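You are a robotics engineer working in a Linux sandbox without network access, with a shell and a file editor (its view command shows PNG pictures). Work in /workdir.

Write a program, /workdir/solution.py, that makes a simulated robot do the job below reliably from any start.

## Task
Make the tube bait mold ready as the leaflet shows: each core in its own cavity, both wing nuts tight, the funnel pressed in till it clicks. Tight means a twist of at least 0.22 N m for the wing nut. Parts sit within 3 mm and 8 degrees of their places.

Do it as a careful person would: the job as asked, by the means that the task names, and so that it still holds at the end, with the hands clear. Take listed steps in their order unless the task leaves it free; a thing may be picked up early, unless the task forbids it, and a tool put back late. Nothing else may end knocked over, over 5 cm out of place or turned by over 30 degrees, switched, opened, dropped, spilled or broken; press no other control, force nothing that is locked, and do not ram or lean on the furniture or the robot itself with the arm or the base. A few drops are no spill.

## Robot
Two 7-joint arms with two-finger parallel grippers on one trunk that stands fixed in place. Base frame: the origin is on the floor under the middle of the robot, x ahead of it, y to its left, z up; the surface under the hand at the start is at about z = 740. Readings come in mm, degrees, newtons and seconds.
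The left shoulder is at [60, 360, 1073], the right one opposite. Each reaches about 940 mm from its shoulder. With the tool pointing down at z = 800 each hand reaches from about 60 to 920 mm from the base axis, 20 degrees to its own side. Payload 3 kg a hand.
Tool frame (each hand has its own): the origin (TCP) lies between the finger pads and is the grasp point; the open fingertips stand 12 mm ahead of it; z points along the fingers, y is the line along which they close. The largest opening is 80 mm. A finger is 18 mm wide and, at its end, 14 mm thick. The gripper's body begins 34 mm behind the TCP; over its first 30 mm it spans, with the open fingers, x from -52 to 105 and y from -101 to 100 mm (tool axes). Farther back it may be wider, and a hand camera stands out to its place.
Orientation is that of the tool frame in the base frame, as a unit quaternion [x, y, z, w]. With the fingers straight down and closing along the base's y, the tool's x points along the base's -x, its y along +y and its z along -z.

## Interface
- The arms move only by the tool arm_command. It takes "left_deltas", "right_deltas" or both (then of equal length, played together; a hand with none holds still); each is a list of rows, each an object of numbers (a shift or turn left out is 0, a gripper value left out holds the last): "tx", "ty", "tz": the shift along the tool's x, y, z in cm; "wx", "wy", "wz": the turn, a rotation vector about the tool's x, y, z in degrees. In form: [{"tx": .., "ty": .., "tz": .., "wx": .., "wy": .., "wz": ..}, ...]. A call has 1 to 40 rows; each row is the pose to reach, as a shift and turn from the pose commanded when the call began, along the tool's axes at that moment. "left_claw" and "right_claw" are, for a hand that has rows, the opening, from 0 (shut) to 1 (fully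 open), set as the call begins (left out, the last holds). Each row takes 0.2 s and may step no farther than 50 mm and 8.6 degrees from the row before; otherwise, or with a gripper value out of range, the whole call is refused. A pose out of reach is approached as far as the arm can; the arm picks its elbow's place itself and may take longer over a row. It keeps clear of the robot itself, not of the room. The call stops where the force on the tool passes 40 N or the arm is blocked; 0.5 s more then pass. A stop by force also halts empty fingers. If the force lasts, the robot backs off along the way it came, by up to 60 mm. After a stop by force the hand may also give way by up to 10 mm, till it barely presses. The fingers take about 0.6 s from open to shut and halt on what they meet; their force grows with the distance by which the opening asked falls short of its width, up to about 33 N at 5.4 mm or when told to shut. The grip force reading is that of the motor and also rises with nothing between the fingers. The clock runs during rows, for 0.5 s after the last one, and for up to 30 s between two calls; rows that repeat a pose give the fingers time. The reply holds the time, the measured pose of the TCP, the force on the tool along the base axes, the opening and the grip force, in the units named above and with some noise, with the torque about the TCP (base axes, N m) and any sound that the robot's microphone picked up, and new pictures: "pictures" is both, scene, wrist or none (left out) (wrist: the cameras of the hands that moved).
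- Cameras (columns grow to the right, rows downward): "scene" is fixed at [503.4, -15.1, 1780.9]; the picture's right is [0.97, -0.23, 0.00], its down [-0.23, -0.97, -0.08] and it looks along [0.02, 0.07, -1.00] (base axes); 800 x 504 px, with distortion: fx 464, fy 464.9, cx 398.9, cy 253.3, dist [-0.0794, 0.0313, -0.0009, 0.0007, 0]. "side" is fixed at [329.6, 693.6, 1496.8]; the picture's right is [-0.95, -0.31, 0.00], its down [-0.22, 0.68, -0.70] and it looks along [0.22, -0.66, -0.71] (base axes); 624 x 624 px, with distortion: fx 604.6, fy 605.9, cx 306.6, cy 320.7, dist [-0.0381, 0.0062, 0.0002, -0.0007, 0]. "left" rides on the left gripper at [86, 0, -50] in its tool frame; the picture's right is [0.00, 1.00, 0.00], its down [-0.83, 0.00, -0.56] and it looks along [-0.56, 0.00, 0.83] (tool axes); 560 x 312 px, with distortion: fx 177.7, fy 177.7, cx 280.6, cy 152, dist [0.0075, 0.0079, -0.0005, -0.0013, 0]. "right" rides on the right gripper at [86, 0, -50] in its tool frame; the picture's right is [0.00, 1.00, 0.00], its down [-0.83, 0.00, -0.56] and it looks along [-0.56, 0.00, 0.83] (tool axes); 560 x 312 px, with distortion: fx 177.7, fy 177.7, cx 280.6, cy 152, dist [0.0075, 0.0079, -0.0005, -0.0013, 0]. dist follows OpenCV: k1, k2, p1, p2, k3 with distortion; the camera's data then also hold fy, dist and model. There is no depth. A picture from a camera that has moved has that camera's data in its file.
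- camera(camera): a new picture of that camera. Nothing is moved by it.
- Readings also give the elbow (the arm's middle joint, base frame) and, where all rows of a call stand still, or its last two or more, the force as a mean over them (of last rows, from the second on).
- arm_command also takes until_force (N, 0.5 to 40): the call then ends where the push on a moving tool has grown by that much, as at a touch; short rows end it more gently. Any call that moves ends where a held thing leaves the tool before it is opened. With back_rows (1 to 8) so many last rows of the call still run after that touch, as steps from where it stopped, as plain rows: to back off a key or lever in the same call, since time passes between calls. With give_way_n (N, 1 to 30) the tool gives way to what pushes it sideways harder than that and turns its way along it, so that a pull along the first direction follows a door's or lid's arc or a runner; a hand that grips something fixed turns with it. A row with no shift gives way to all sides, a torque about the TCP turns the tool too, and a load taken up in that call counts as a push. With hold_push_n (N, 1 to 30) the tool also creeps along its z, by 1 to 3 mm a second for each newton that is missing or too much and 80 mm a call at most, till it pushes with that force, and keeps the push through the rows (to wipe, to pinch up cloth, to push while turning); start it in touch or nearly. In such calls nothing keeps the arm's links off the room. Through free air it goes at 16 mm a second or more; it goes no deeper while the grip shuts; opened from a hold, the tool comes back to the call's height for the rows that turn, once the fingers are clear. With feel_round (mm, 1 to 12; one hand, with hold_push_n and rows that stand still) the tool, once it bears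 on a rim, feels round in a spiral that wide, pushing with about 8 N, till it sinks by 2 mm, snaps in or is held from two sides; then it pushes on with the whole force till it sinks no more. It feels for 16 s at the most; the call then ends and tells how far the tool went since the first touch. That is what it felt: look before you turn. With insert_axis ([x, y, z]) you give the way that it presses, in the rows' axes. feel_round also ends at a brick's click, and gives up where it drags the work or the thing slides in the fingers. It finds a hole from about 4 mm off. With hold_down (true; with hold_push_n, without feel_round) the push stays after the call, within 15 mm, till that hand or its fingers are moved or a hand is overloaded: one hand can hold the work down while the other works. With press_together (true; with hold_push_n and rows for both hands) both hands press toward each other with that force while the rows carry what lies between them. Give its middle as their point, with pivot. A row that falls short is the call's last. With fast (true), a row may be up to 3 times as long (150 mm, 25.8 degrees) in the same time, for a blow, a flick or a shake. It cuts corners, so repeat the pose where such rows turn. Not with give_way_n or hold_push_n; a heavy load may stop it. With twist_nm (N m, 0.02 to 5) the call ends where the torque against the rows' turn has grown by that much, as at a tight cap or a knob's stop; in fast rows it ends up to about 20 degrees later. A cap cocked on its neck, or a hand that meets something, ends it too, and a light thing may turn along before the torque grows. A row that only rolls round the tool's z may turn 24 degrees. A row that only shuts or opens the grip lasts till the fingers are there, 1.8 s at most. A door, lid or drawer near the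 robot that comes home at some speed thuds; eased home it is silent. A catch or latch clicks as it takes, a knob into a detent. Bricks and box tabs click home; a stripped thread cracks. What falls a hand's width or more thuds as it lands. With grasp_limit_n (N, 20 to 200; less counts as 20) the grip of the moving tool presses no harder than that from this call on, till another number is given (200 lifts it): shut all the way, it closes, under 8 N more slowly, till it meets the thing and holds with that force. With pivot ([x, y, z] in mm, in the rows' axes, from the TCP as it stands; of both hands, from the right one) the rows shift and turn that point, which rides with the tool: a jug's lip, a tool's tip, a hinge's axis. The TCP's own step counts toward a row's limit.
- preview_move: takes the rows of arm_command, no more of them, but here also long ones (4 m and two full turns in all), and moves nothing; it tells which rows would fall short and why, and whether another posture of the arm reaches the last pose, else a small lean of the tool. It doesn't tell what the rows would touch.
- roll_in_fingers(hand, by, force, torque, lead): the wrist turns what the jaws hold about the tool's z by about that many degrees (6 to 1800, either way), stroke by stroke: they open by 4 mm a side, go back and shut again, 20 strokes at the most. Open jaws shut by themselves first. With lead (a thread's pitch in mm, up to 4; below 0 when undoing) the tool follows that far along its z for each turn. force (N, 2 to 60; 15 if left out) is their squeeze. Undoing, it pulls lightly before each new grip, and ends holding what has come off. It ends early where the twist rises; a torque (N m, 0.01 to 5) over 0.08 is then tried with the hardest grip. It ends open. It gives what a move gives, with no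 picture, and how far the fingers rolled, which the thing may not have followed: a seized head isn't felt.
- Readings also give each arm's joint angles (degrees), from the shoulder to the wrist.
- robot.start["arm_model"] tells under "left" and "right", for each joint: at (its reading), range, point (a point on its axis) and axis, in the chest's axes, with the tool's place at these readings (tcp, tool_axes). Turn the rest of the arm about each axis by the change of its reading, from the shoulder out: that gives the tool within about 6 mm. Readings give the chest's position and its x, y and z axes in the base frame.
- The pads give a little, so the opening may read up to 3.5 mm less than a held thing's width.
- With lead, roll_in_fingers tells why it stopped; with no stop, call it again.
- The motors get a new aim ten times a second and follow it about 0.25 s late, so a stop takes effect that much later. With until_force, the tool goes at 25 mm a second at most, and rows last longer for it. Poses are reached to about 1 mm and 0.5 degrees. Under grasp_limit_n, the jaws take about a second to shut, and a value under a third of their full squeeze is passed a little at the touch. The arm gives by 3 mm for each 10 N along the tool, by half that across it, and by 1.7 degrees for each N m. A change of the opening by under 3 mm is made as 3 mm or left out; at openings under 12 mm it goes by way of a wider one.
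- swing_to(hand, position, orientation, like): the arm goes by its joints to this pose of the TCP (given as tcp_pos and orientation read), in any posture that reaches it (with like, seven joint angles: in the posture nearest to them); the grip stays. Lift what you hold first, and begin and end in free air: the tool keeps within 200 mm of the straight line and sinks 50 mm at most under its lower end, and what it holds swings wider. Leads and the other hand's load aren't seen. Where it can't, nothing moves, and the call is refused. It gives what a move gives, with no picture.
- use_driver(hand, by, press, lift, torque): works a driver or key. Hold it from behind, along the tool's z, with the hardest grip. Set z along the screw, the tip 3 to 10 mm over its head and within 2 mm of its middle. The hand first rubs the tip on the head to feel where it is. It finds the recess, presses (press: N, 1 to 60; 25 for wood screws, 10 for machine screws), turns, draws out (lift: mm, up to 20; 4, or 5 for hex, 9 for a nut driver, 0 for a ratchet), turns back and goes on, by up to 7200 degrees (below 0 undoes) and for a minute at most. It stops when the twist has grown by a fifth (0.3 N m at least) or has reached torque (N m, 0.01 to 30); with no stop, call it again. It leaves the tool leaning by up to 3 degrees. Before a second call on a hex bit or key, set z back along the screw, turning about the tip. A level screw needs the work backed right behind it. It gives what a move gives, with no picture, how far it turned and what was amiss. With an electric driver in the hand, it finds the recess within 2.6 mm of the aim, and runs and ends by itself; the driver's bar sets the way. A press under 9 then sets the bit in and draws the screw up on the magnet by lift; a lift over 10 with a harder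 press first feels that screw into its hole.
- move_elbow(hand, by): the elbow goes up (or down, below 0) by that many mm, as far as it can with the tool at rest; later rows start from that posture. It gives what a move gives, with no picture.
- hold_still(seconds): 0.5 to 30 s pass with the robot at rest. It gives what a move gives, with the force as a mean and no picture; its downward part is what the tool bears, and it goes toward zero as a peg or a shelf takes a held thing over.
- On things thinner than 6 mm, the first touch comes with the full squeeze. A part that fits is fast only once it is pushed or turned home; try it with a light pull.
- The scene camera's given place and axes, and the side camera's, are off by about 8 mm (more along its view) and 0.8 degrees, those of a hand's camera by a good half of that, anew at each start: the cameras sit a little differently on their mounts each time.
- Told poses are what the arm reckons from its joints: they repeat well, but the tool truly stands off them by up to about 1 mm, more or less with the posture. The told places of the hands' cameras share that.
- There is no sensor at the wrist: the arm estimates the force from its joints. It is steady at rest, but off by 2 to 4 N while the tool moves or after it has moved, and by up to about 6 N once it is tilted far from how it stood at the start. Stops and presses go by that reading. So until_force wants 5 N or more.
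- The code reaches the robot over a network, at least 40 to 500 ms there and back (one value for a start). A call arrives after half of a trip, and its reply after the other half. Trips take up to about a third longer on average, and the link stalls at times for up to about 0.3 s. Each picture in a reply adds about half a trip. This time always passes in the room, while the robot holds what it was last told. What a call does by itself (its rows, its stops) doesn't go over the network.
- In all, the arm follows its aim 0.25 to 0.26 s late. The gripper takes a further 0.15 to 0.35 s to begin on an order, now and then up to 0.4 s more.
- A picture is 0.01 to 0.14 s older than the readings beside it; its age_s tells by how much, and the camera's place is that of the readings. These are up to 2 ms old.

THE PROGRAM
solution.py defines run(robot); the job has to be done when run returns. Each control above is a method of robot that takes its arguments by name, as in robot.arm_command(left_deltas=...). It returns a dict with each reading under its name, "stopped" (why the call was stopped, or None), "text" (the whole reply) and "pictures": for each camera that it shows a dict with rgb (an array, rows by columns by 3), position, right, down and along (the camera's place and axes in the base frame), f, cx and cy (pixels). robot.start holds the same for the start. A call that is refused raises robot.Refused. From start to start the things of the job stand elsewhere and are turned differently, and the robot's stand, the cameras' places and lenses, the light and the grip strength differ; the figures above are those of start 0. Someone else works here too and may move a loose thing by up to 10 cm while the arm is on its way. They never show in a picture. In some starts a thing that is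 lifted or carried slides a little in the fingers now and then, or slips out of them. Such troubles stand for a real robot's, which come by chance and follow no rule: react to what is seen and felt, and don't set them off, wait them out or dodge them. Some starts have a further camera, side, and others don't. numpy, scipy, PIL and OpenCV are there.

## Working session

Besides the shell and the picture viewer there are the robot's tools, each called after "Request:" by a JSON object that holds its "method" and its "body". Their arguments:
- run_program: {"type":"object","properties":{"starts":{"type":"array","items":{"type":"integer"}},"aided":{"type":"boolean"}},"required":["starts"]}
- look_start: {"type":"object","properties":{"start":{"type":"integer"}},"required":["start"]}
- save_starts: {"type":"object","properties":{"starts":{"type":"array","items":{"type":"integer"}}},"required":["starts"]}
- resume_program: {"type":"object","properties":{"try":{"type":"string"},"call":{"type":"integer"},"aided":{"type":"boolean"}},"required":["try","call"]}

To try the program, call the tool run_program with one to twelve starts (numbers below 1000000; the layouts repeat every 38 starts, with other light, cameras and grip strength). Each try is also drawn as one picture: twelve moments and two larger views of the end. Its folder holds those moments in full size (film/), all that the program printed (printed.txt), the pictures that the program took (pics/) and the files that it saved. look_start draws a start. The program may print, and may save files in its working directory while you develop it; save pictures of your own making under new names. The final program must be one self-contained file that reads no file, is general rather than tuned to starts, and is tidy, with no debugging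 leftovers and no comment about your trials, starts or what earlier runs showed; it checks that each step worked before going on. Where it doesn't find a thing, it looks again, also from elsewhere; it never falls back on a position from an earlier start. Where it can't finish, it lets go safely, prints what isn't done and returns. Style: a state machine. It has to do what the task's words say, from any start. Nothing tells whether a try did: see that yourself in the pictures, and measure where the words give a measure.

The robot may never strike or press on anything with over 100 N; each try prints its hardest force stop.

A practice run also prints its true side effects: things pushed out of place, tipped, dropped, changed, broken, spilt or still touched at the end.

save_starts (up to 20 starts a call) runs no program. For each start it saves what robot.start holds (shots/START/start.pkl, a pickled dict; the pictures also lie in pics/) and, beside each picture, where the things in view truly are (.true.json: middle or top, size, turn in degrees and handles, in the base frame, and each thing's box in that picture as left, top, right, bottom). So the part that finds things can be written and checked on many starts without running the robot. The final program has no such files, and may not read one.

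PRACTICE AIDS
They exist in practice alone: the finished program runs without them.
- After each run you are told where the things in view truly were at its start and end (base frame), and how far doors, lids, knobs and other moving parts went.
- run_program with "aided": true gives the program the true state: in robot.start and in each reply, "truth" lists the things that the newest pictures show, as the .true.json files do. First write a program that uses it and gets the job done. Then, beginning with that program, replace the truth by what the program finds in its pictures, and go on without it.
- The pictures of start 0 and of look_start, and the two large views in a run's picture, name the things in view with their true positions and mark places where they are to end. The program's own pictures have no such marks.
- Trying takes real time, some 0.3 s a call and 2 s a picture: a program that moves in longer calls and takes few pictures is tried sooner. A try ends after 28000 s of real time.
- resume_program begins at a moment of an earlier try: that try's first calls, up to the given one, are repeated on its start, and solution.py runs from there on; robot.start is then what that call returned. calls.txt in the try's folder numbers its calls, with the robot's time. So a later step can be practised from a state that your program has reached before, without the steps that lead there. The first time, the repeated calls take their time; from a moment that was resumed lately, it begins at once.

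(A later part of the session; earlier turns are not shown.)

```bash
cd /workdir && ls -la . src dev && cat src/10_geometry.py src/20_parts.py
```

```text
.:
total 44
drwxr-xr-x  9 agent agent 4096 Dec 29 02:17 .
drwxr-xr-x 22 root  root  4096 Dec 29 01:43 ..
drwxr-xr-x  2 agent agent 4096 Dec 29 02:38 dev
drwxr-xr-x  2 agent agent 4096 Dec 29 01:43 pics
drwxr-xr-x 19 agent agent 4096 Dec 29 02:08 runs
drwxr-xr-x 40 agent agent 4096 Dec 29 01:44 shots
-rw-r--r--  1 agent agent 6089 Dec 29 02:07 solution.py
drwxr-xr-x  2 agent agent 4096 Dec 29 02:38 src
drwxr-xr-x  3 agent agent 4096 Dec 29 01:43 start0
drwxr-xr-x  2 agent agent 4096 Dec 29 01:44 view

dev:
total 104
drwxr-xr-x 2 agent agent 4096 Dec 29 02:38 .
drwxr-xr-x 9 agent agent 4096 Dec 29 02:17 ..
-rw-r--r-- 1 agent agent 1699 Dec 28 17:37 ba0.py
-rw-r--r-- 1 agent agent 2010 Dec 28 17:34 base0.py
-rw-r--r-- 1 agent agent 3732 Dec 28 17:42 base1.py
-rw-r--r-- 1 agent agent 1445 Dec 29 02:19 cal.pkl
-rw-r--r-- 1 agent agent 4105 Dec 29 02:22 cal2.pkl
-rw-r--r-- 1 agent agent 1504 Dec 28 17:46 cam0.py
-rw-r--r-- 1 agent agent  899 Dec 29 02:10 data.py
-rw-r--r-- 1 agent agent 2727 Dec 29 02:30 lib.py
-rw-r--r-- 1 agent agent  209 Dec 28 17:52 o.sh
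-rw-r--r-- 1 agent agent  501 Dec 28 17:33 sheet.py
-rw-r--r-- 1 agent agent 1040 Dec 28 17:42 show.py
-rw-r--r-- 1 agent agent 1076 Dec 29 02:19 t1.py
-rw-r--r-- 1 agent agent  660 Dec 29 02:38 t10.py
-rw-r--r-- 1 agent agent  986 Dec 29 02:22 t2.py
-rw-r--r-- 1 agent agent 1606 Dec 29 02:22 t3.py
-rw-r--r-- 1 agent agent 1153 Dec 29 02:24 t4.py
-rw-r--r-- 1 agent agent 2844 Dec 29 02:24 t5.py
-rw-r--r-- 1 agent agent 1226 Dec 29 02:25 t6.py
-rw-r--r-- 1 agent agent  295 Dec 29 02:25 t7.py
-rw-r--r-- 1 agent agent 2336 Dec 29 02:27 t8.py
-rw-r--r-- 1 agent agent 1378 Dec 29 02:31 t9.py
-rw-r--r-- 1 agent agent  278 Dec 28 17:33 truth.py

src:
total 68
drwxr-xr-x 2 agent agent  4096 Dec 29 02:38 .
drwxr-xr-x 9 agent agent  4096 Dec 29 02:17 ..
-rw-r--r-- 1 agent agent  5257 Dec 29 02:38 10_geometry.py
-rw-r--r-- 1 agent agent  7045 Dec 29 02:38 20_parts.py
-rw-r--r-- 1 agent agent 11283 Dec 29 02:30 30_views.py
-rw-r--r-- 1 agent agent  7573 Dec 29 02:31 40_finding.py
-rw-r--r-- 1 agent agent  6814 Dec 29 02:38 50_arm.py
-rw-r--r-- 1 agent agent  5305 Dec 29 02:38 60_room.py
-rw-r--r-- 1 agent agent  6772 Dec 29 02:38 70_plans.py
"""Makes the tube bait mold ready: cores, dowel pins, upper half, wing nuts, funnel.

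Lengths are in mm and angles in degrees. A pose is a 4 x 4 matrix in the base frame.
"""
import itertools
import math
from dataclasses import dataclass, replace
from functools import cached_property

import cv2
import numpy as np
from scipy.spatial import ConvexHull
from scipy.spatial.transform import Rotation

TABLE = 740.0
X, Y, Z = np.eye(3)


# ---------------------------------------------------------------- geometry

def unit(v):
    return v / np.maximum(np.linalg.norm(v, axis=-1, keepdims=True), 1e-9)


def wrap(angle):
    return (angle + 180) % 360 - 180


def turn(vector):
    """Rotation matrices of rotation vectors."""
    vector = np.array(vector, float)
    matrices = Rotation.from_rotvec(vector.reshape(-1, 3), degrees=True).as_matrix()
    return matrices.reshape(vector.shape + (3,))


def turn_vector(matrix):
    """Rotation vectors of rotation matrices."""
    vectors = Rotation.from_matrix(np.array(matrix).reshape(-1, 3, 3)).as_rotvec(degrees=True)
    return vectors.reshape(matrix.shape[:-1])


def pose(position=(0, 0, 0), axes=np.eye(3)):
    position, axes = np.asarray(position, float), np.asarray(axes, float)
    result = np.zeros(np.broadcast_shapes(position.shape[:-1], axes.shape[:-2]) + (4, 4))
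    result[..., :3, :3], result[..., :3, 3], result[..., 3, 3] = axes, position, 1
    return result


def flat_pose(x, y, z, yaw):
    return pose((x, y, z), turn(yaw * Z))


def raised(where, height):
    return pose(np.multiply.outer(height, Z)) @ where


def inverse(where):
    return np.linalg.inv(where)


def carry(where, points):
    """Points given in a frame, as seen from outside it."""
    return points @ np.swapaxes(where[..., :3, :3], -1, -2) + where[..., None, :3, 3]


def spot(where, point):
    return where[..., :3, :3] @ np.asarray(point, float) + where[..., :3, 3]


def angle_between(a, b):
    return np.degrees(np.arccos(np.clip(np.sum(unit(a) * unit(b), -1), -1, 1)))


def grid(*axes):
    return np.stack(np.meshgrid(*axes, indexing='ij'), -1).reshape(-1, len(axes)).astype(float)


# ---------------------------------------------------------------- shapes

def box(xs, ys, zs):
    return grid(xs, ys, zs)


def circle(x, y, z, radius, sides=24):
    angles = np.arange(sides) * 2 * np.pi / sides
    return np.column_stack([x + radius * np.cos(angles), y + radius * np.sin(angles), np.full(sides, z)])


def square(x, y, z, side):
    return np.array([(x, y, z)]) + side / 2 * np.array([(-1, -1, 0), (1, -1, 0), (1, 1, 0), (-1, 1, 0)])


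def lathe(profile, x=0, y=0):
    """The corners of a turned body from its (radius, height) pairs."""
    return np.vstack([circle(x, y, z, radius) for radius, z in profile])


class Shape:
    """A thing as convex solids, each (corners, paint), with the rims of holes in level faces."""

    def __init__(self, solids, rims=(), step=1.5):
        self.solids = [(corners[ConvexHull(corners).vertices], paint) for corners, paint in solids]
        self.corners = np.vstack([corners for corners, _ in self.solids])
        self.planes = []
        edges = []
        for index, (corners, _) in enumerate(self.solids):
            hull = ConvexHull(corners)
            self.planes.append(np.unique(hull.equations.round(4), axis=0))
            normals = hull.equations[:, :3]
            for face, k in itertools.product(range(len(normals)), range(3)):
                other = hull.neighbors[face, k]
                if other > face and normals[face] @ normals[other] < 0.9999:
                    start, end = corners[np.delete(hull.simplices[face], k)]
                    edges.append((start, end, normals[face], normals[other], index))
        for rim in rims:
            edges += [(start, end, Z, Z, -1) for start, end in zip(rim, np.roll(rim, 1, 0))]
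        samples = []
        for start, end, left, right, index in edges:
            count = max(1, round(np.linalg.norm(end - start) / step))
            samples += [(start + (end - start) * (k + 0.5) / count, (end - start) / count, left, right, index)
                        for k in range(count)]
        self.points, self.spans, self.lefts, self.rights, self.owners = map(np.array, zip(*samples))
        self.sharp = (np.sum(self.lefts * self.rights, 1) < 0.7) | (self.owners < 0)
        self.paints = np.array([paint for _, paint in self.solids] + [''])[self.owners]

    def outline(self, eye):
        """The edge points that an eye in this shape's frame sees, and which of them bound a solid."""
        rays = eye - self.points
        left, right = np.sum(self.lefts * rays, 1) > 0, np.sum(self.rights * rays, 1) > 0
        seen = np.flatnonzero((left != right) | (left & self.sharp))
        for index, planes in enumerate(self.planes):
            start = self.points[seen] @ planes[:, :3].T + planes[:, 3] + 0.2
            rate = rays[seen] @ planes[:, :3].T
            crossing = -start / np.where(np.abs(rate) < 1e-9, 1e-9, rate)
            enters = np.where(rate < -1e-9, crossing, 0).max(1).clip(0)
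            leaves = np.where(rate < -1e-9, 1, crossing).min(1)
            seen = seen[(enters >= leaves) | (self.owners[seen] == index)]
        return seen, (left != right)[seen]


# ---------------------------------------------------------------- the things of the job

PLATE = 28.0
LID_TOP = PLATE + 16
POCKETS = [(u, -30.9) for u in (-42, -14, 14, 42)]
DOWELS = [(-68, 30), (68, 30)]
STUDS = [(-68, -6), (68, -6)]
SPRUE = (0, 34)


def mold_shape():
    solids = [(box((-80, 80), (-45, 45), (12, PLATE)), ''), (box((-94, 94), (-57, 57), (0, 12)), '')]
    solids += [(lathe([(3.8, PLATE), (3.8, 55.2)], *stud), '') for stud in STUDS]
    rims = [circle(*hole, PLATE, 5.1) for hole in DOWELS] + [square(*pocket, PLATE, 16.6) for pocket in POCKETS]
    return Shape(solids, rims + [box((-45, 45), (31.4, 36.6), (PLATE,))[[0, 1, 3, 2]]], 2.5)


def lid_shape():
    knob = lathe([(8, 16), (11, 30), (11, 41), (9.5, 44.5), (6.5, 46)])
    rims = [circle(*hole, 16, 5.3) for hole in DOWELS] + [circle(*hole, 16, 4.4) for hole in STUDS]
    rims += [circle(*SPRUE, 16, 5)] + [square(*pocket, 16, 17.6) for pocket in POCKETS]
    return Shape([(box((-80, 80), (-45, 45), (0, 16)), ''), (knob, 'knob')], rims, 2.5)


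def core_shape(paint, length, radius):
    rod = lathe([(radius, 7.7), (radius, length - 10), (1, length - 8)])[:, [0, 2, 1]] + 8 * Z
    return Shape([(box((-7.7, 7.7), (-7.7, 7.7), (0, 22.7)), paint), (rod, '')])


def nut_shape():
    outline = (7.5, 1), (20, 13), (19.2, 20), (16.8, 22), (11.5, 21.8), (5.5, 11.3)
    wing = np.array([(x, y, z) for x, z in outline for y in (-1, 1)])
    return Shape([(lathe([(7.6, 0), (7.1, 12)]), 'brass'), (wing, 'brass'), (wing * (-1, 1, 1), 'brass')], step=1)


PIN_SHAPE = Shape([(lathe([(4.2, 0), (4.9, 0.9), (4.9, 24.8), (4.1, 25.7)]), '')])
FUNNEL_SHAPE = Shape([(lathe([(3.2, 0), (3.5, 10)]), 'copper'), (lathe([(8, 10), (12.6, 25), (12.9, 34)]), 'copper')])
RACK_SHAPE = Shape([(box((-75, 75), (-22, 22), (0, 16)), 'wood')], step=4)
LEAFLET_SHAPE = Shape([(np.array([(x, y + back, z) for x in (-210, 210) for y, z in ((0, 0), (134, 265))
                                  for back in (0, 1)]), 'paper')], step=8)
PADS_SHAPE = Shape([(box((-8.5, 8.8), (side * 40, side * 49.1), (-5.2, 9.9)), '') for side in (1, -1)], step=1)


GAPE = 14.0


@dataclass(frozen=True)
class Rest:
    """A way to lie on a level surface.

    tip is the turn from upright, period the yaw after which it looks the same, moves how often it
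    has to be turned over before it can be seated, and roll how far it may rock about its own axis.
    """
    tip: tuple
    period: float
    moves: int = 0
    roll: float = 0


@dataclass(frozen=True)
class Grip:
    """A line along which the fingers may close on a thing, and up to what lean that serves to seat it."""
    axis: int
    height: float
    width: float
    seats_up_to: float = -1


@dataclass(eq=False)
class Grasp:
    """The tool's pose in the thing's frame."""
    tool: np.ndarray
    width: float
    seats: bool
    cost: float


@dataclass(eq=False)
class Kind:
    """A sort of thing. Its frame has z up as it sits in the mold, and its foot at the origin.

    middle is the height of a point in its body, symmetry the number of turns about z that leave it
    the same, and settles the tilt from which it falls back to rest.
    """
    name: str
    shape: Shape
    paint: str
    middle: float
    rests: list
    grips: list = ()
    symmetry: int = 1
    settles: float = 0

    def resting(self, rest, x, y, z, yaw):
        """Its pose with the middle over (x, y) on a surface at height z."""
        tipped = pose(axes=turn(rest.tip)) @ pose(-self.middle * Z)
        return flat_pose(x, y, z - carry(tipped, self.shape.corners)[:, 2].min(), yaw) @ tipped

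    def centre(self, where):
        return spot(where, self.middle * Z)

    @cached_property
    def radius(self):
        return np.linalg.norm(self.shape.corners - self.middle * Z, axis=1).max()

    @cached_property
    def skin(self):
        return box_faces(self.shape.corners.min(0), self.shape.corners.max(0), 12)

    @cached_property
    def twins(self):
        spins = pose(axes=turn(np.outer(np.arange(self.symmetry) * 360 / self.symmetry, Z)))
        return np.vstack([spins, pose(2 * self.middle * Z, turn(180 * X)) @ spins]) if self is PIN else spins

    @cached_property
    def grasps(self):
        """Every grasp by one of the grips in which the hand meets the thing nowhere else."""
        found = []
        sides = (1,) if self.symmetry % 2 == 0 else (1, -1)
        on_pad = (0, 5.5), (2.5, 7), (-2.5, 7), (4, 8), (-4, 8), (5.5, 9.5), (-5.5, 9.5)
        for grip, side, lean, (x, z) in itertools.product(self.grips, sides, range(-175, 181, 5), on_pad):
            closing = side * np.eye(3)[grip.axis]
            pointing = turn(lean * closing) @ -Z
            axes = np.column_stack([np.cross(closing, pointing), closing, pointing])
            tool = pose(grip.height * Z - axes @ (x, 0, z), axes)
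            px, py, pz = carry(inverse(tool), self.shape.points).T
            if not np.any((np.abs(px) < 10.5) & (np.abs(py) > grip.width / 2 + 1) & (pz < 13.3) | (pz < -31)):
                seats = abs(lean) <= grip.seats_up_to and (x == 0 or abs(lean) > 30)
                found.append(Grasp(tool, grip.width, seats, (x / 6) ** 2))
        return found


UPRIGHT = (0, 0, 0)
CORE_RESTS = [Rest(UPRIGHT, 360), Rest((0, 90, 0), 360, 1), Rest((0, -90, 0), 360, 1), Rest((90, 0, 0), 360, 1),
              Rest((0, 180, 0), 360, 2)]
CORES = [Kind(f'{paint} core', core_shape(paint, length, radius), paint, 11.5, CORE_RESTS,
              [Grip(1, 19.7, 16, 25), Grip(0, 14, 16)], settles=10)
         for paint, length, radius in (('red', 40, 2), ('yellow', 45, 2.4), ('green', 50, 2.8), ('blue', 55, 3))]
PIN = Kind('dowel pin', PIN_SHAPE, 'odd', 12.85, [Rest(UPRIGHT, 0), Rest((90, 0, 0), 180, 1)],
           [Grip(0, 21, 10, 25)], 24, 5)
LID = Kind('upper half', lid_shape(), 'grey', 8, [Rest(UPRIGHT, 360)], [Grip(0, 31, 22, 15), Grip(1, 31, 22, 15)])
NUT = Kind('wing nut', nut_shape(), 'brass', 10, [Rest(UPRIGHT, 180), Rest((90, 0, 0), 360, 1, 12)],
           [Grip(1, 8.5, 15, 0), Grip(0, 16, 39)], 2, 10)
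FUNNEL = Kind('funnel', FUNNEL_SHAPE, 'copper', 21,
              [Rest((73, 0, 0), 360), Rest(UPRIGHT, 0, -1), Rest((180, 0, 0), 0, 1)],
              [Grip(0, 27, 25.5, 40)], 24, 20)
MOLD = Kind('lower half', mold_shape(), 'grey', 14, [Rest(UPRIGHT, 360)])
RACK = Kind('rack', RACK_SHAPE, 'wood', 8, [Rest(UPRIGHT, 180)])
LEAFLET = Kind('leaflet', LEAFLET_SHAPE, 'paper', 0, [Rest(UPRIGHT, 360)])

# Each paint is a stretch of tints, log(red / green) and log(blue / green) less the table's, and a width.
PAINTS = {
    'table': ((0, -0.05), (0.01, 0.11), 0.07),
    'grey': ((0.11, 0.28), (0.23, 0.1), 0.09),
    'red': ((0.7, 0.1), (1.5, -0.08), 0.2),
    'yellow': ((0.22, -0.75), (0.36, -2.2), 0.17),
    'green': ((-0.2, -0.12), (-0.9, -0.9), 0.13),
    'blue': ((-0.1, 0.52), (-0.35, 1.0), 0.18),
    'brass': ((0.22, -0.22), (0.45, -0.85), 0.17),
    'wood': ((0.32, 0), (0.47, -0.33), 0.09),
    'knob': ((0.38, 0.08), (0.6, -0.25), 0.1),
    'copper': ((0.58, -0.15), (0.9, -0.5), 0.2),
}
```

```bash
cd /workdir && cat src/30_views.py src/40_finding.py
```

```text
# ---------------------------------------------------------------- pictures

def finger_solids(opening):
    inner = opening / 2
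    tip = box((-9, 9), (inner, inner + 14), (12,))
    root = box((-11, 11), (inner, inner + 28), (-40,))
    return [np.vstack([tip, root]) * (1, side, 1) for side in (1, -1)]


def sample(image, pixels):
    """Bilinear look-up at a two-dimensional array of pixels."""
    pixels = pixels.astype(np.float32)
    return cv2.remap(image, pixels[..., 0], pixels[..., 1], cv2.INTER_LINEAR)


def tints(rgb):
    """log(red / green), log(blue / green) and log brightness."""
    logs = np.log(cv2.GaussianBlur(rgb, (0, 0), 0.7) + 8)
    return np.dstack([logs[..., 0] - logs[..., 1], logs[..., 2] - logs[..., 1], logs.mean(2)])


class Camera:
    """What is known about one hand's camera."""

    def __init__(self, picture, tool):
        told = pose(picture['position'], np.column_stack([picture[k] for k in ('right', 'down', 'along')]))
        self.told_mount = inverse(tool) @ told
        self.mount_error = np.zeros(6)
        self.table_tint = np.zeros(3, np.float32)

    @property
    def mount(self):
        return self.told_mount @ pose(self.mount_error[:3], turn(self.mount_error[3:]))

    def learn(self, views):
        """Takes the table's colour from the views, and a first correction of the mount from the finger pads."""
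        colours = np.vstack([tints(view.rgb)[::3, ::3].reshape(-1, 3) for view in views])
        greenness = -(2 * colours[:, 0] + colours[:, 1])
        self.table_tint = np.median(colours[greenness > np.percentile(greenness, 95) - 0.2], 0)
        mean = dict(views[0].picture, rgb=np.mean([view.rgb for view in views], 0))
        pads = View(mean, self, pose(), None)
        shifts = grid(*[np.arange(-15, 15.1, 1.25)] * 3)
        shift = shifts[np.argmax(support(trace(PADS_SHAPE, pose(), pads), pads, shifts))]
        found = refine(PADS_SHAPE, pose(shift), [pads], (5, 5, 5, 0.01, 0.01, 0.01))
        self.mount_error[:3] -= found[:3, 3] @ self.told_mount[:3, :3]


class View:
    """A picture from a hand's camera."""

    def __init__(self, picture, camera, tool, opening):
        self.picture, self.camera, self.tool, self.opening = picture, camera, tool, opening
        self.rgb = picture['rgb'].astype(np.float32)
        self.focus = np.array([picture['f'], picture.get('fy', picture['f'])])
        self.middle = np.array([picture['cx'], picture['cy']])
        self.distortion = picture.get('dist', np.zeros(5))
        self.painted = {}

    @property
    def frame(self):
        return self.tool @ self.camera.mount

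    def project(self, points):
        frame = self.frame
        local = (points - frame[:3, 3]) @ frame[:3, :3]
        x, y = (np.clip(local[..., k] / np.maximum(local[..., 2], 1), -3, 3) for k in (0, 1))
        k1, k2, p1, p2, k3 = self.distortion
        r2 = x * x + y * y
        gain = 1 + r2 * (k1 + r2 * (k2 + r2 * k3))
        bent = [x * gain + 2 * p1 * x * y + p2 * (r2 + 2 * x * x), y * gain + p1 * (r2 + 2 * y * y) + 2 * p2 * x * y]
        return np.stack(bent, -1) * self.focus + self.middle

    def slopes(self, points):
        """Pixels of points, and how they move for each mm along the base axes."""
        pixels = self.project(points[:, None] + np.vstack([np.zeros(3), np.eye(3) * 0.1]))
        return pixels[:, 0], (pixels[:, 1:] - pixels[:, :1]) / 0.1

    def cover(self, solids):
        """The pixels that convex solids cover."""
        mask = np.zeros(self.rgb.shape[:2], np.uint8)
        for corners in solids:
            cv2.fillConvexPoly(mask, cv2.convexHull(np.round(self.project(corners) * 8).astype(np.int32)), 1, shift=3)
        return mask

    @cached_property
    def free(self):
        """1 where the hand itself is not in the way."""
        fingers = [] if self.opening is None else finger_solids(self.opening)
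        hidden = self.cover([carry(self.tool, corners) for corners in fingers])
        if fingers:
            hidden[int(0.88 * len(hidden)):] = 1
        hidden[0] = hidden[:, 0] = hidden[:, -1] = 1
        return 1 - cv2.dilate(hidden, np.ones((5, 5), np.uint8)).astype(np.float32)

    @cached_property
    def tint(self):
        return tints(self.rgb) - self.camera.table_tint

    def paint(self, name):
        """How much each pixel looks like a paint. 'odd' is whatever small thing stands out from its ground."""
        if name not in self.painted:
            if name == 'odd':
                ground = cv2.medianBlur(self.picture['rgb'], 21).astype(np.float32)
                apart = np.linalg.norm((tints(self.rgb) - tints(ground)) * (3, 2, 1), axis=2)
                result = 1 - 1 / (1 + (apart / 0.25) ** 2)
            elif name == 'paper':
                result = self.paint('grey') * np.clip(1 + 2.5 * self.tint[..., 2], 0, 1)
            else:
                pale, deep, width = map(np.array, PAINTS[name])
                tint, stretch = self.tint[..., :2] - pale, deep - pale
                along = np.clip(tint @ stretch / (stretch @ stretch), 0, 1)
                result = 1 / (1 + (np.linalg.norm(tint - along[..., None] * stretch, axis=2) / width) ** 4)
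            self.painted[name] = result.astype(np.float32)
        return self.painted[name]

    @cached_property
    def gradients(self):
        """Colour gradients along columns and rows, relative to the brightness there."""
        smooth = cv2.GaussianBlur(self.rgb, (0, 0), 0.6)
        level = cv2.GaussianBlur(smooth.mean(2), (0, 0), 4)[..., None] + 25
        return [cv2.Scharr(smooth, -1, *order) / 32 / level for order in ((1, 0), (0, 1))]

    @cached_property
    def edges(self):
        """The edges' doubled direction at each pixel, as a vector that is 1 long for a clear edge."""
        gx, gy = self.gradients
        field = cv2.GaussianBlur(np.dstack([(gx * gx - gy * gy).sum(2), (2 * gx * gy).sum(2)]), (0, 0), 0.5)
        return field / (np.linalg.norm(field, axis=2, keepdims=True) + 0.05 ** 2) * self.free[..., None]


@dataclass
class Trace:
    """The outline that a shape would show in a view."""
    points: np.ndarray
    pixels: np.ndarray
    slopes: np.ndarray
    normals: np.ndarray
    lengths: np.ndarray
    bounding: np.ndarray
    paints: np.ndarray


def trace(shape, where, view):
    seen, bounding = shape.outline(spot(inverse(where), view.frame[:3, 3]))
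    points = carry(where, shape.points[seen])
    pixels, slopes = view.slopes(points)
    spans = np.einsum('ni,nij->nj', shape.spans[seen] @ where[:3, :3].T, slopes)
    outward = np.einsum('ni,nij->nj', (shape.lefts[seen] + shape.rights[seen]) @ where[:3, :3].T, slopes)
    normals = unit(spans[:, ::-1] * (1, -1))
    normals *= np.where(np.sum(normals * outward, 1) < 0, -1, 1)[:, None]
    fields = points, pixels, slopes, normals, np.linalg.norm(spans, axis=1), bounding, shape.paints[seen]
    keep = sample(view.free, pixels[None])[0] > 0.99 if len(seen) else []
    return Trace(*(field[keep] for field in fields))


def support(line, view, shifts=np.zeros((1, 3))):
    """For each shift of an outline: how many pixels of it lie along edges and bound its own paint."""
    if not len(line.points):
        return np.zeros(len(shifts))
    nx, ny = line.normals.T
    doubled = np.column_stack([nx * nx - ny * ny, 2 * nx * ny]) * line.lengths[:, None]
    pixels = line.pixels[:, None] + shifts @ line.slopes
    total = np.einsum('nsk,nk->s', sample(view.edges, pixels), doubled)
    for paint in set(line.paints[line.bounding]) - {''}:
        own = line.bounding & (line.paints == paint)
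        inside, outside = (sample(view.paint(paint), pixels[own] + step * line.normals[own, None]) for step in (-1.5, 1.8))
        total += line.lengths[own] @ (inside - outside)
    return total


def edge_offsets(line, view, reach):
    """How far along its normal each outline point has to go to meet an edge, and that edge's weight."""
    steps = np.arange(-reach - 0.5, reach + 0.75, 0.5)
    pixels = line.pixels[:, None] + steps[:, None] * line.normals[:, None]
    along_x, along_y = (sample(gradient, pixels) for gradient in view.gradients)
    nx, ny = line.normals.T[:, :, None, None]
    across = np.linalg.norm(along_x * nx + along_y * ny, axis=2)
    along = np.linalg.norm(along_y * nx - along_x * ny, axis=2)
    before, middle, after = across[:, :-2], across[:, 1:-1], across[:, 2:]
    strength = np.clip(across - along, 0, None)[:, 1:-1] * (middle >= np.maximum(before, after))
    strength = strength / (strength + 0.08) * (sample(view.free, pixels)[:, 1:-1] > 0.99)
    best = np.argmax(strength * np.exp(-0.7 * (steps[1:-1] / reach) ** 2), 1)
    before, middle, after, strength = (a[np.arange(len(best)), best] for a in (before, middle, after, strength))
    fraction = np.clip(0.5 * (before - after) / np.minimum(before - 2 * middle + after, -1e-6), -0.5, 0.5)
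    return steps[best + 1] + 0.5 * fraction, strength


MOUNT_PLAY = np.array([4, 4, 4, 0.5, 0.5, 0.5])


def refine(shape, where, views, play, basis=None, reaches=(4, 3, 2, 2), cameras=()):
    """Moves a shape till its outline lies on the pictures' edges.

    play is how far it may be off along and about the axes of basis. The mounts of the
    given cameras are fitted along with it.
    """
    basis = pose(where[:3, 3]) if basis is None else basis
    local = inverse(basis) @ where
    stiffness = np.concatenate([play] + [MOUNT_PLAY] * len(cameras)) ** -2.0
    state = np.concatenate([np.zeros(6)] + [camera.mount_error for camera in cameras])
    for reach in reaches:
        rows, offsets, weights = [np.zeros((0, len(state)))], [[]], [[]]
        for view in views:
            line = trace(shape, where, view)
            if len(line.points) < 4:
                continue
            offset, strength = edge_offsets(line, view, reach)
            pull = np.einsum('nij,nj->ni', line.slopes, line.normals)
            row = np.zeros((len(pull), len(state)))
            row[:, :6] = leverage(pull, line.points, basis[:3, 3] + basis[:3, :3] @ state[:3], basis[:3, :3])
            if view.camera in cameras:
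                first = 6 + 6 * cameras.index(view.camera)
                row[:, first:first + 6] = -leverage(pull, line.points, view.frame[:3, 3], view.frame[:3, :3])
            rows.append(row)
            offsets.append(offset)
            weights.append(strength * line.lengths / 2)
        rows, offsets, weights = np.vstack(rows), np.concatenate(offsets), np.concatenate(weights)
        change = np.zeros(len(state))
        for tolerance in (reach, reach / 2, reach / 3.5):
            trust = weights / (1 + ((offsets - rows @ change) / tolerance) ** 2) ** 2
            change = np.linalg.solve(rows.T @ (trust[:, None] * rows) + np.diag(stiffness),
                                     rows.T @ (trust * offsets) - stiffness * state)
        state += change
        where = basis @ pose(state[:3], turn(state[3:6])) @ local
        for index, camera in enumerate(cameras):
            camera.mount_error = state[6 + 6 * index:12 + 6 * index].copy()
    return where


def leverage(pull, points, pivot, axes):
    """Pixels that outline points move for each mm along, and each degree about, the axes."""
    return np.hstack([pull @ axes, np.radians(np.cross(points - pivot, pull) @ axes)])


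# ---------------------------------------------------------------- finding things

CELL = 2.0
CHART_CORNER = np.array([100.0, -850.0])
CHART_SIZE = (560, 850)


@dataclass(eq=False)
class Thing:
    kind: Kind
    pose: np.ndarray
    quality: float = 0.0
    score: float = 0.0

    @property
    def centre(self):
        return self.kind.centre(self.pose)

    @property
    def solids(self):
        return [carry(self.pose, corners) for corners, _ in self.kind.shape.solids]


def cell_of(xy):
    return np.clip(np.round((np.asarray(xy)[..., :2] - CHART_CORNER) / CELL).astype(int), 0, np.array(CHART_SIZE) - 1)


def look_up(chart, xy):
    cells = cell_of(xy)
    return chart[cells[..., 0], cells[..., 1]]


def heights(solids):
    """A chart of the highest top over each place of the table."""
    chart = np.full(CHART_SIZE, TABLE, np.float32)
    for corners in sorted(solids, key=lambda corners: corners[:, 2].max()):
        outline = np.round((corners[:, 1::-1] - CHART_CORNER[::-1]) / CELL * 8).astype(np.int32)
        cv2.fillConvexPoly(chart, cv2.convexHull(outline), float(corners[:, 2].max()), shift=3)
    return chart


def disc(radius):
    return cv2.getStructuringElement(cv2.MORPH_ELLIPSE, (2 * round(radius / CELL) + 1,) * 2)


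class Mosaic:
    """Views laid onto a chart of the table at given heights."""

    def __init__(self, views, level):
        places = grid(*map(np.arange, CHART_SIZE)).reshape(*CHART_SIZE, 2) * CELL + CHART_CORNER
        points = np.dstack([places, np.broadcast_to(level, CHART_SIZE)])
        self.views = views
        self.pixels = [view.project(points).astype(np.float32) for view in views]
        self.sharpness = [(300 / np.linalg.norm(points - view.frame[:3, 3], axis=2)).astype(np.float32) ** 3
                          for view in views]

    def chart(self, paint, known=()):
        """How much of a paint the views agree on at each place, leaving out what known solids cover."""
        total, weights = np.zeros(CHART_SIZE, np.float32), np.full(CHART_SIZE, 0.02, np.float32)
        for view, pixels, sharpness in zip(self.views, self.pixels, self.sharpness):
            open_pixels = view.free * (1 - cv2.dilate(view.cover(known), np.ones((5, 5), np.uint8)))
            weight = sample(open_pixels, pixels) * sharpness
            total += weight * sample(view.paint(paint), pixels)
            weights += weight
        return total / weights


def peaks(chart, count, apart):
    """The highest places of a chart that lie apart from each other, with their values."""
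    chart = chart.copy()
    for _ in range(count):
        row, column = np.unravel_index(np.argmax(chart), chart.shape)
        yield np.array([row, column]) * CELL + CHART_CORNER, chart[row, column]
        cv2.circle(chart, (int(column), int(row)), round(apart / CELL), -9, -1)


def table_area(mosaic):
    """The chart's cells that belong to the green table top."""
    green = cv2.morphologyEx((mosaic.chart('table') > 0.6).astype(np.uint8), cv2.MORPH_OPEN, disc(12))
    patches = cv2.findContours(green, cv2.RETR_EXTERNAL, cv2.CHAIN_APPROX_SIMPLE)[0]
    area = np.zeros(CHART_SIZE, np.uint8)
    if patches:
        cv2.fillConvexPoly(area, cv2.convexHull(max(patches, key=cv2.contourArea)), 1)
    return area


def slabs(inside, around, area, size, yaws, count, open_back=False):
    """Places and yaws where a rectangle of one chart lies in a frame of the other."""
    half = np.array(size) / 2
    reach = np.arange(-round(np.hypot(*half) / CELL) - 10, round(np.hypot(*half) / CELL) + 11) * CELL
    offsets = grid(reach, reach).reshape(len(reach), len(reach), 2)
    responses = []
    for yaw in yaws:
        local = offsets @ turn(yaw * Z)[:2, :2]
        margin = (np.abs(local) - half).max(2)
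        frame = (margin > 2) & (margin < 14) & ~(open_back & (local[..., 1] > half[1]))
        body, frame = (mask.astype(np.float32) / mask.sum() for mask in (margin < 0, frame))
        responses.append(cv2.filter2D(inside, -1, body) * (cv2.filter2D(around, -1, frame) + 0.1))
    best = np.argmax(responses, 0)
    return [(place, yaws[look_up(best, place)]) for place, _ in peaks(np.max(responses, 0) * area, count, 80)]


def judge(kind, where, views):
    lines = [trace(kind.shape, where, view) for view in views]
    total = sum(support(line, view)[0] for line, view in zip(lines, views))
    length = sum(line.lengths.sum() for line in lines)
    return Thing(kind, where, total / (length + 20), total - 0.3 * length)


def locate(kind, place, level, views, reach, yaws=None, rests=None):
    """The resting pose within reach of a place that the views bear out best."""
    steps = np.linspace(-reach, reach, 2 * min(round(reach / 1.3), 9) + 1)
    shifts = grid(steps, steps, (0,))
    guesses = []
    for rest in rests or kind.rests:
        for yaw in np.arange(0, max(rest.period, 1), 15) if yaws is None else yaws:
            where = kind.resting(rest, *place[:2], level, yaw)
            lines = [trace(kind.shape, where, view) for view in views]
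            scores = sum(support(line, view, shifts) - 0.3 * line.lengths.sum() for line, view in zip(lines, views))
            guesses.append((scores.max(), pose(shifts[scores.argmax()]) @ where, yaw, rest))
    found = []
    for _, where, yaw, rest in sorted(guesses, key=lambda guess: -guess[0])[:5]:
        play = 4, 4, 0.4, 0.1, rest.roll + 0.1, 10 if rest.period else 0.1
        where = refine(kind.shape, where, views, play, pose(kind.centre(where), turn(yaw * Z)), (3, 2, 2))
        found.append(judge(kind, where, views))
    return max(found, key=lambda thing: thing.score)


def best_views(views, point, count):
    """The nearest views that show a point."""
    showing = [view for view in views if sample(view.free, view.project(np.reshape(point, (1, 1, 3))))[0, 0] > 0.99]
    return sorted(showing, key=lambda view: np.linalg.norm(view.frame[:3, 3] - point))[:count]


def find_leaflet(mosaic, area):
    """The leaflet, by the strip of paper at its foot with bare table before it."""
    places = slabs(mosaic.chart('paper'), mosaic.chart('table'), area, (420, 24), np.arange(-134, -45, 4), 2, True)
    return max((locate(LEAFLET, place - 12 * turn(yaw * Z)[:2, 1], TABLE, mosaic.views, 18, yaw + np.arange(-4, 5, 2))
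                for place, yaw in places), key=lambda thing: thing.quality)


def find_slab(kind, mosaic, area, known):
    """The best match for a flat, oblong kind of thing."""
    size = np.ptp(kind.shape.corners, axis=0)[:2]
    found = []
    for place, yaw in slabs(mosaic.chart(kind.paint, known), mosaic.chart('table'), area, size, np.arange(0, 180, 10), 3):
        yaws = [yaw + flip + step for flip in np.arange(0, kind.rests[0].period, 180) for step in range(-9, 10, 3)]
        near = best_views(mosaic.views, np.append(place, TABLE), 4) or mosaic.views
        found.append(locate(kind, place, TABLE, near, 14, yaws))
    return max(found, key=lambda thing: thing.quality)


def find_parts(kind, count, views, mosaic, area, floor, known):
    """The best matches for a small kind among the patches of its paint."""
    chart = cv2.GaussianBlur(mosaic.chart(kind.paint, known) * area, (0, 0), (3 if kind is PIN else 5) / CELL)
    found = []
    for place, value in peaks(chart, count + (4 if kind is PIN else 2), 22):
        level = look_up(floor, place)
        near = best_views(views, np.append(place, level + 8), 3)
        if value > 0.08 and near:
            thing = locate(kind, place, level, near, 8)
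            thing.value = value
            found.append(thing)
    return found
```

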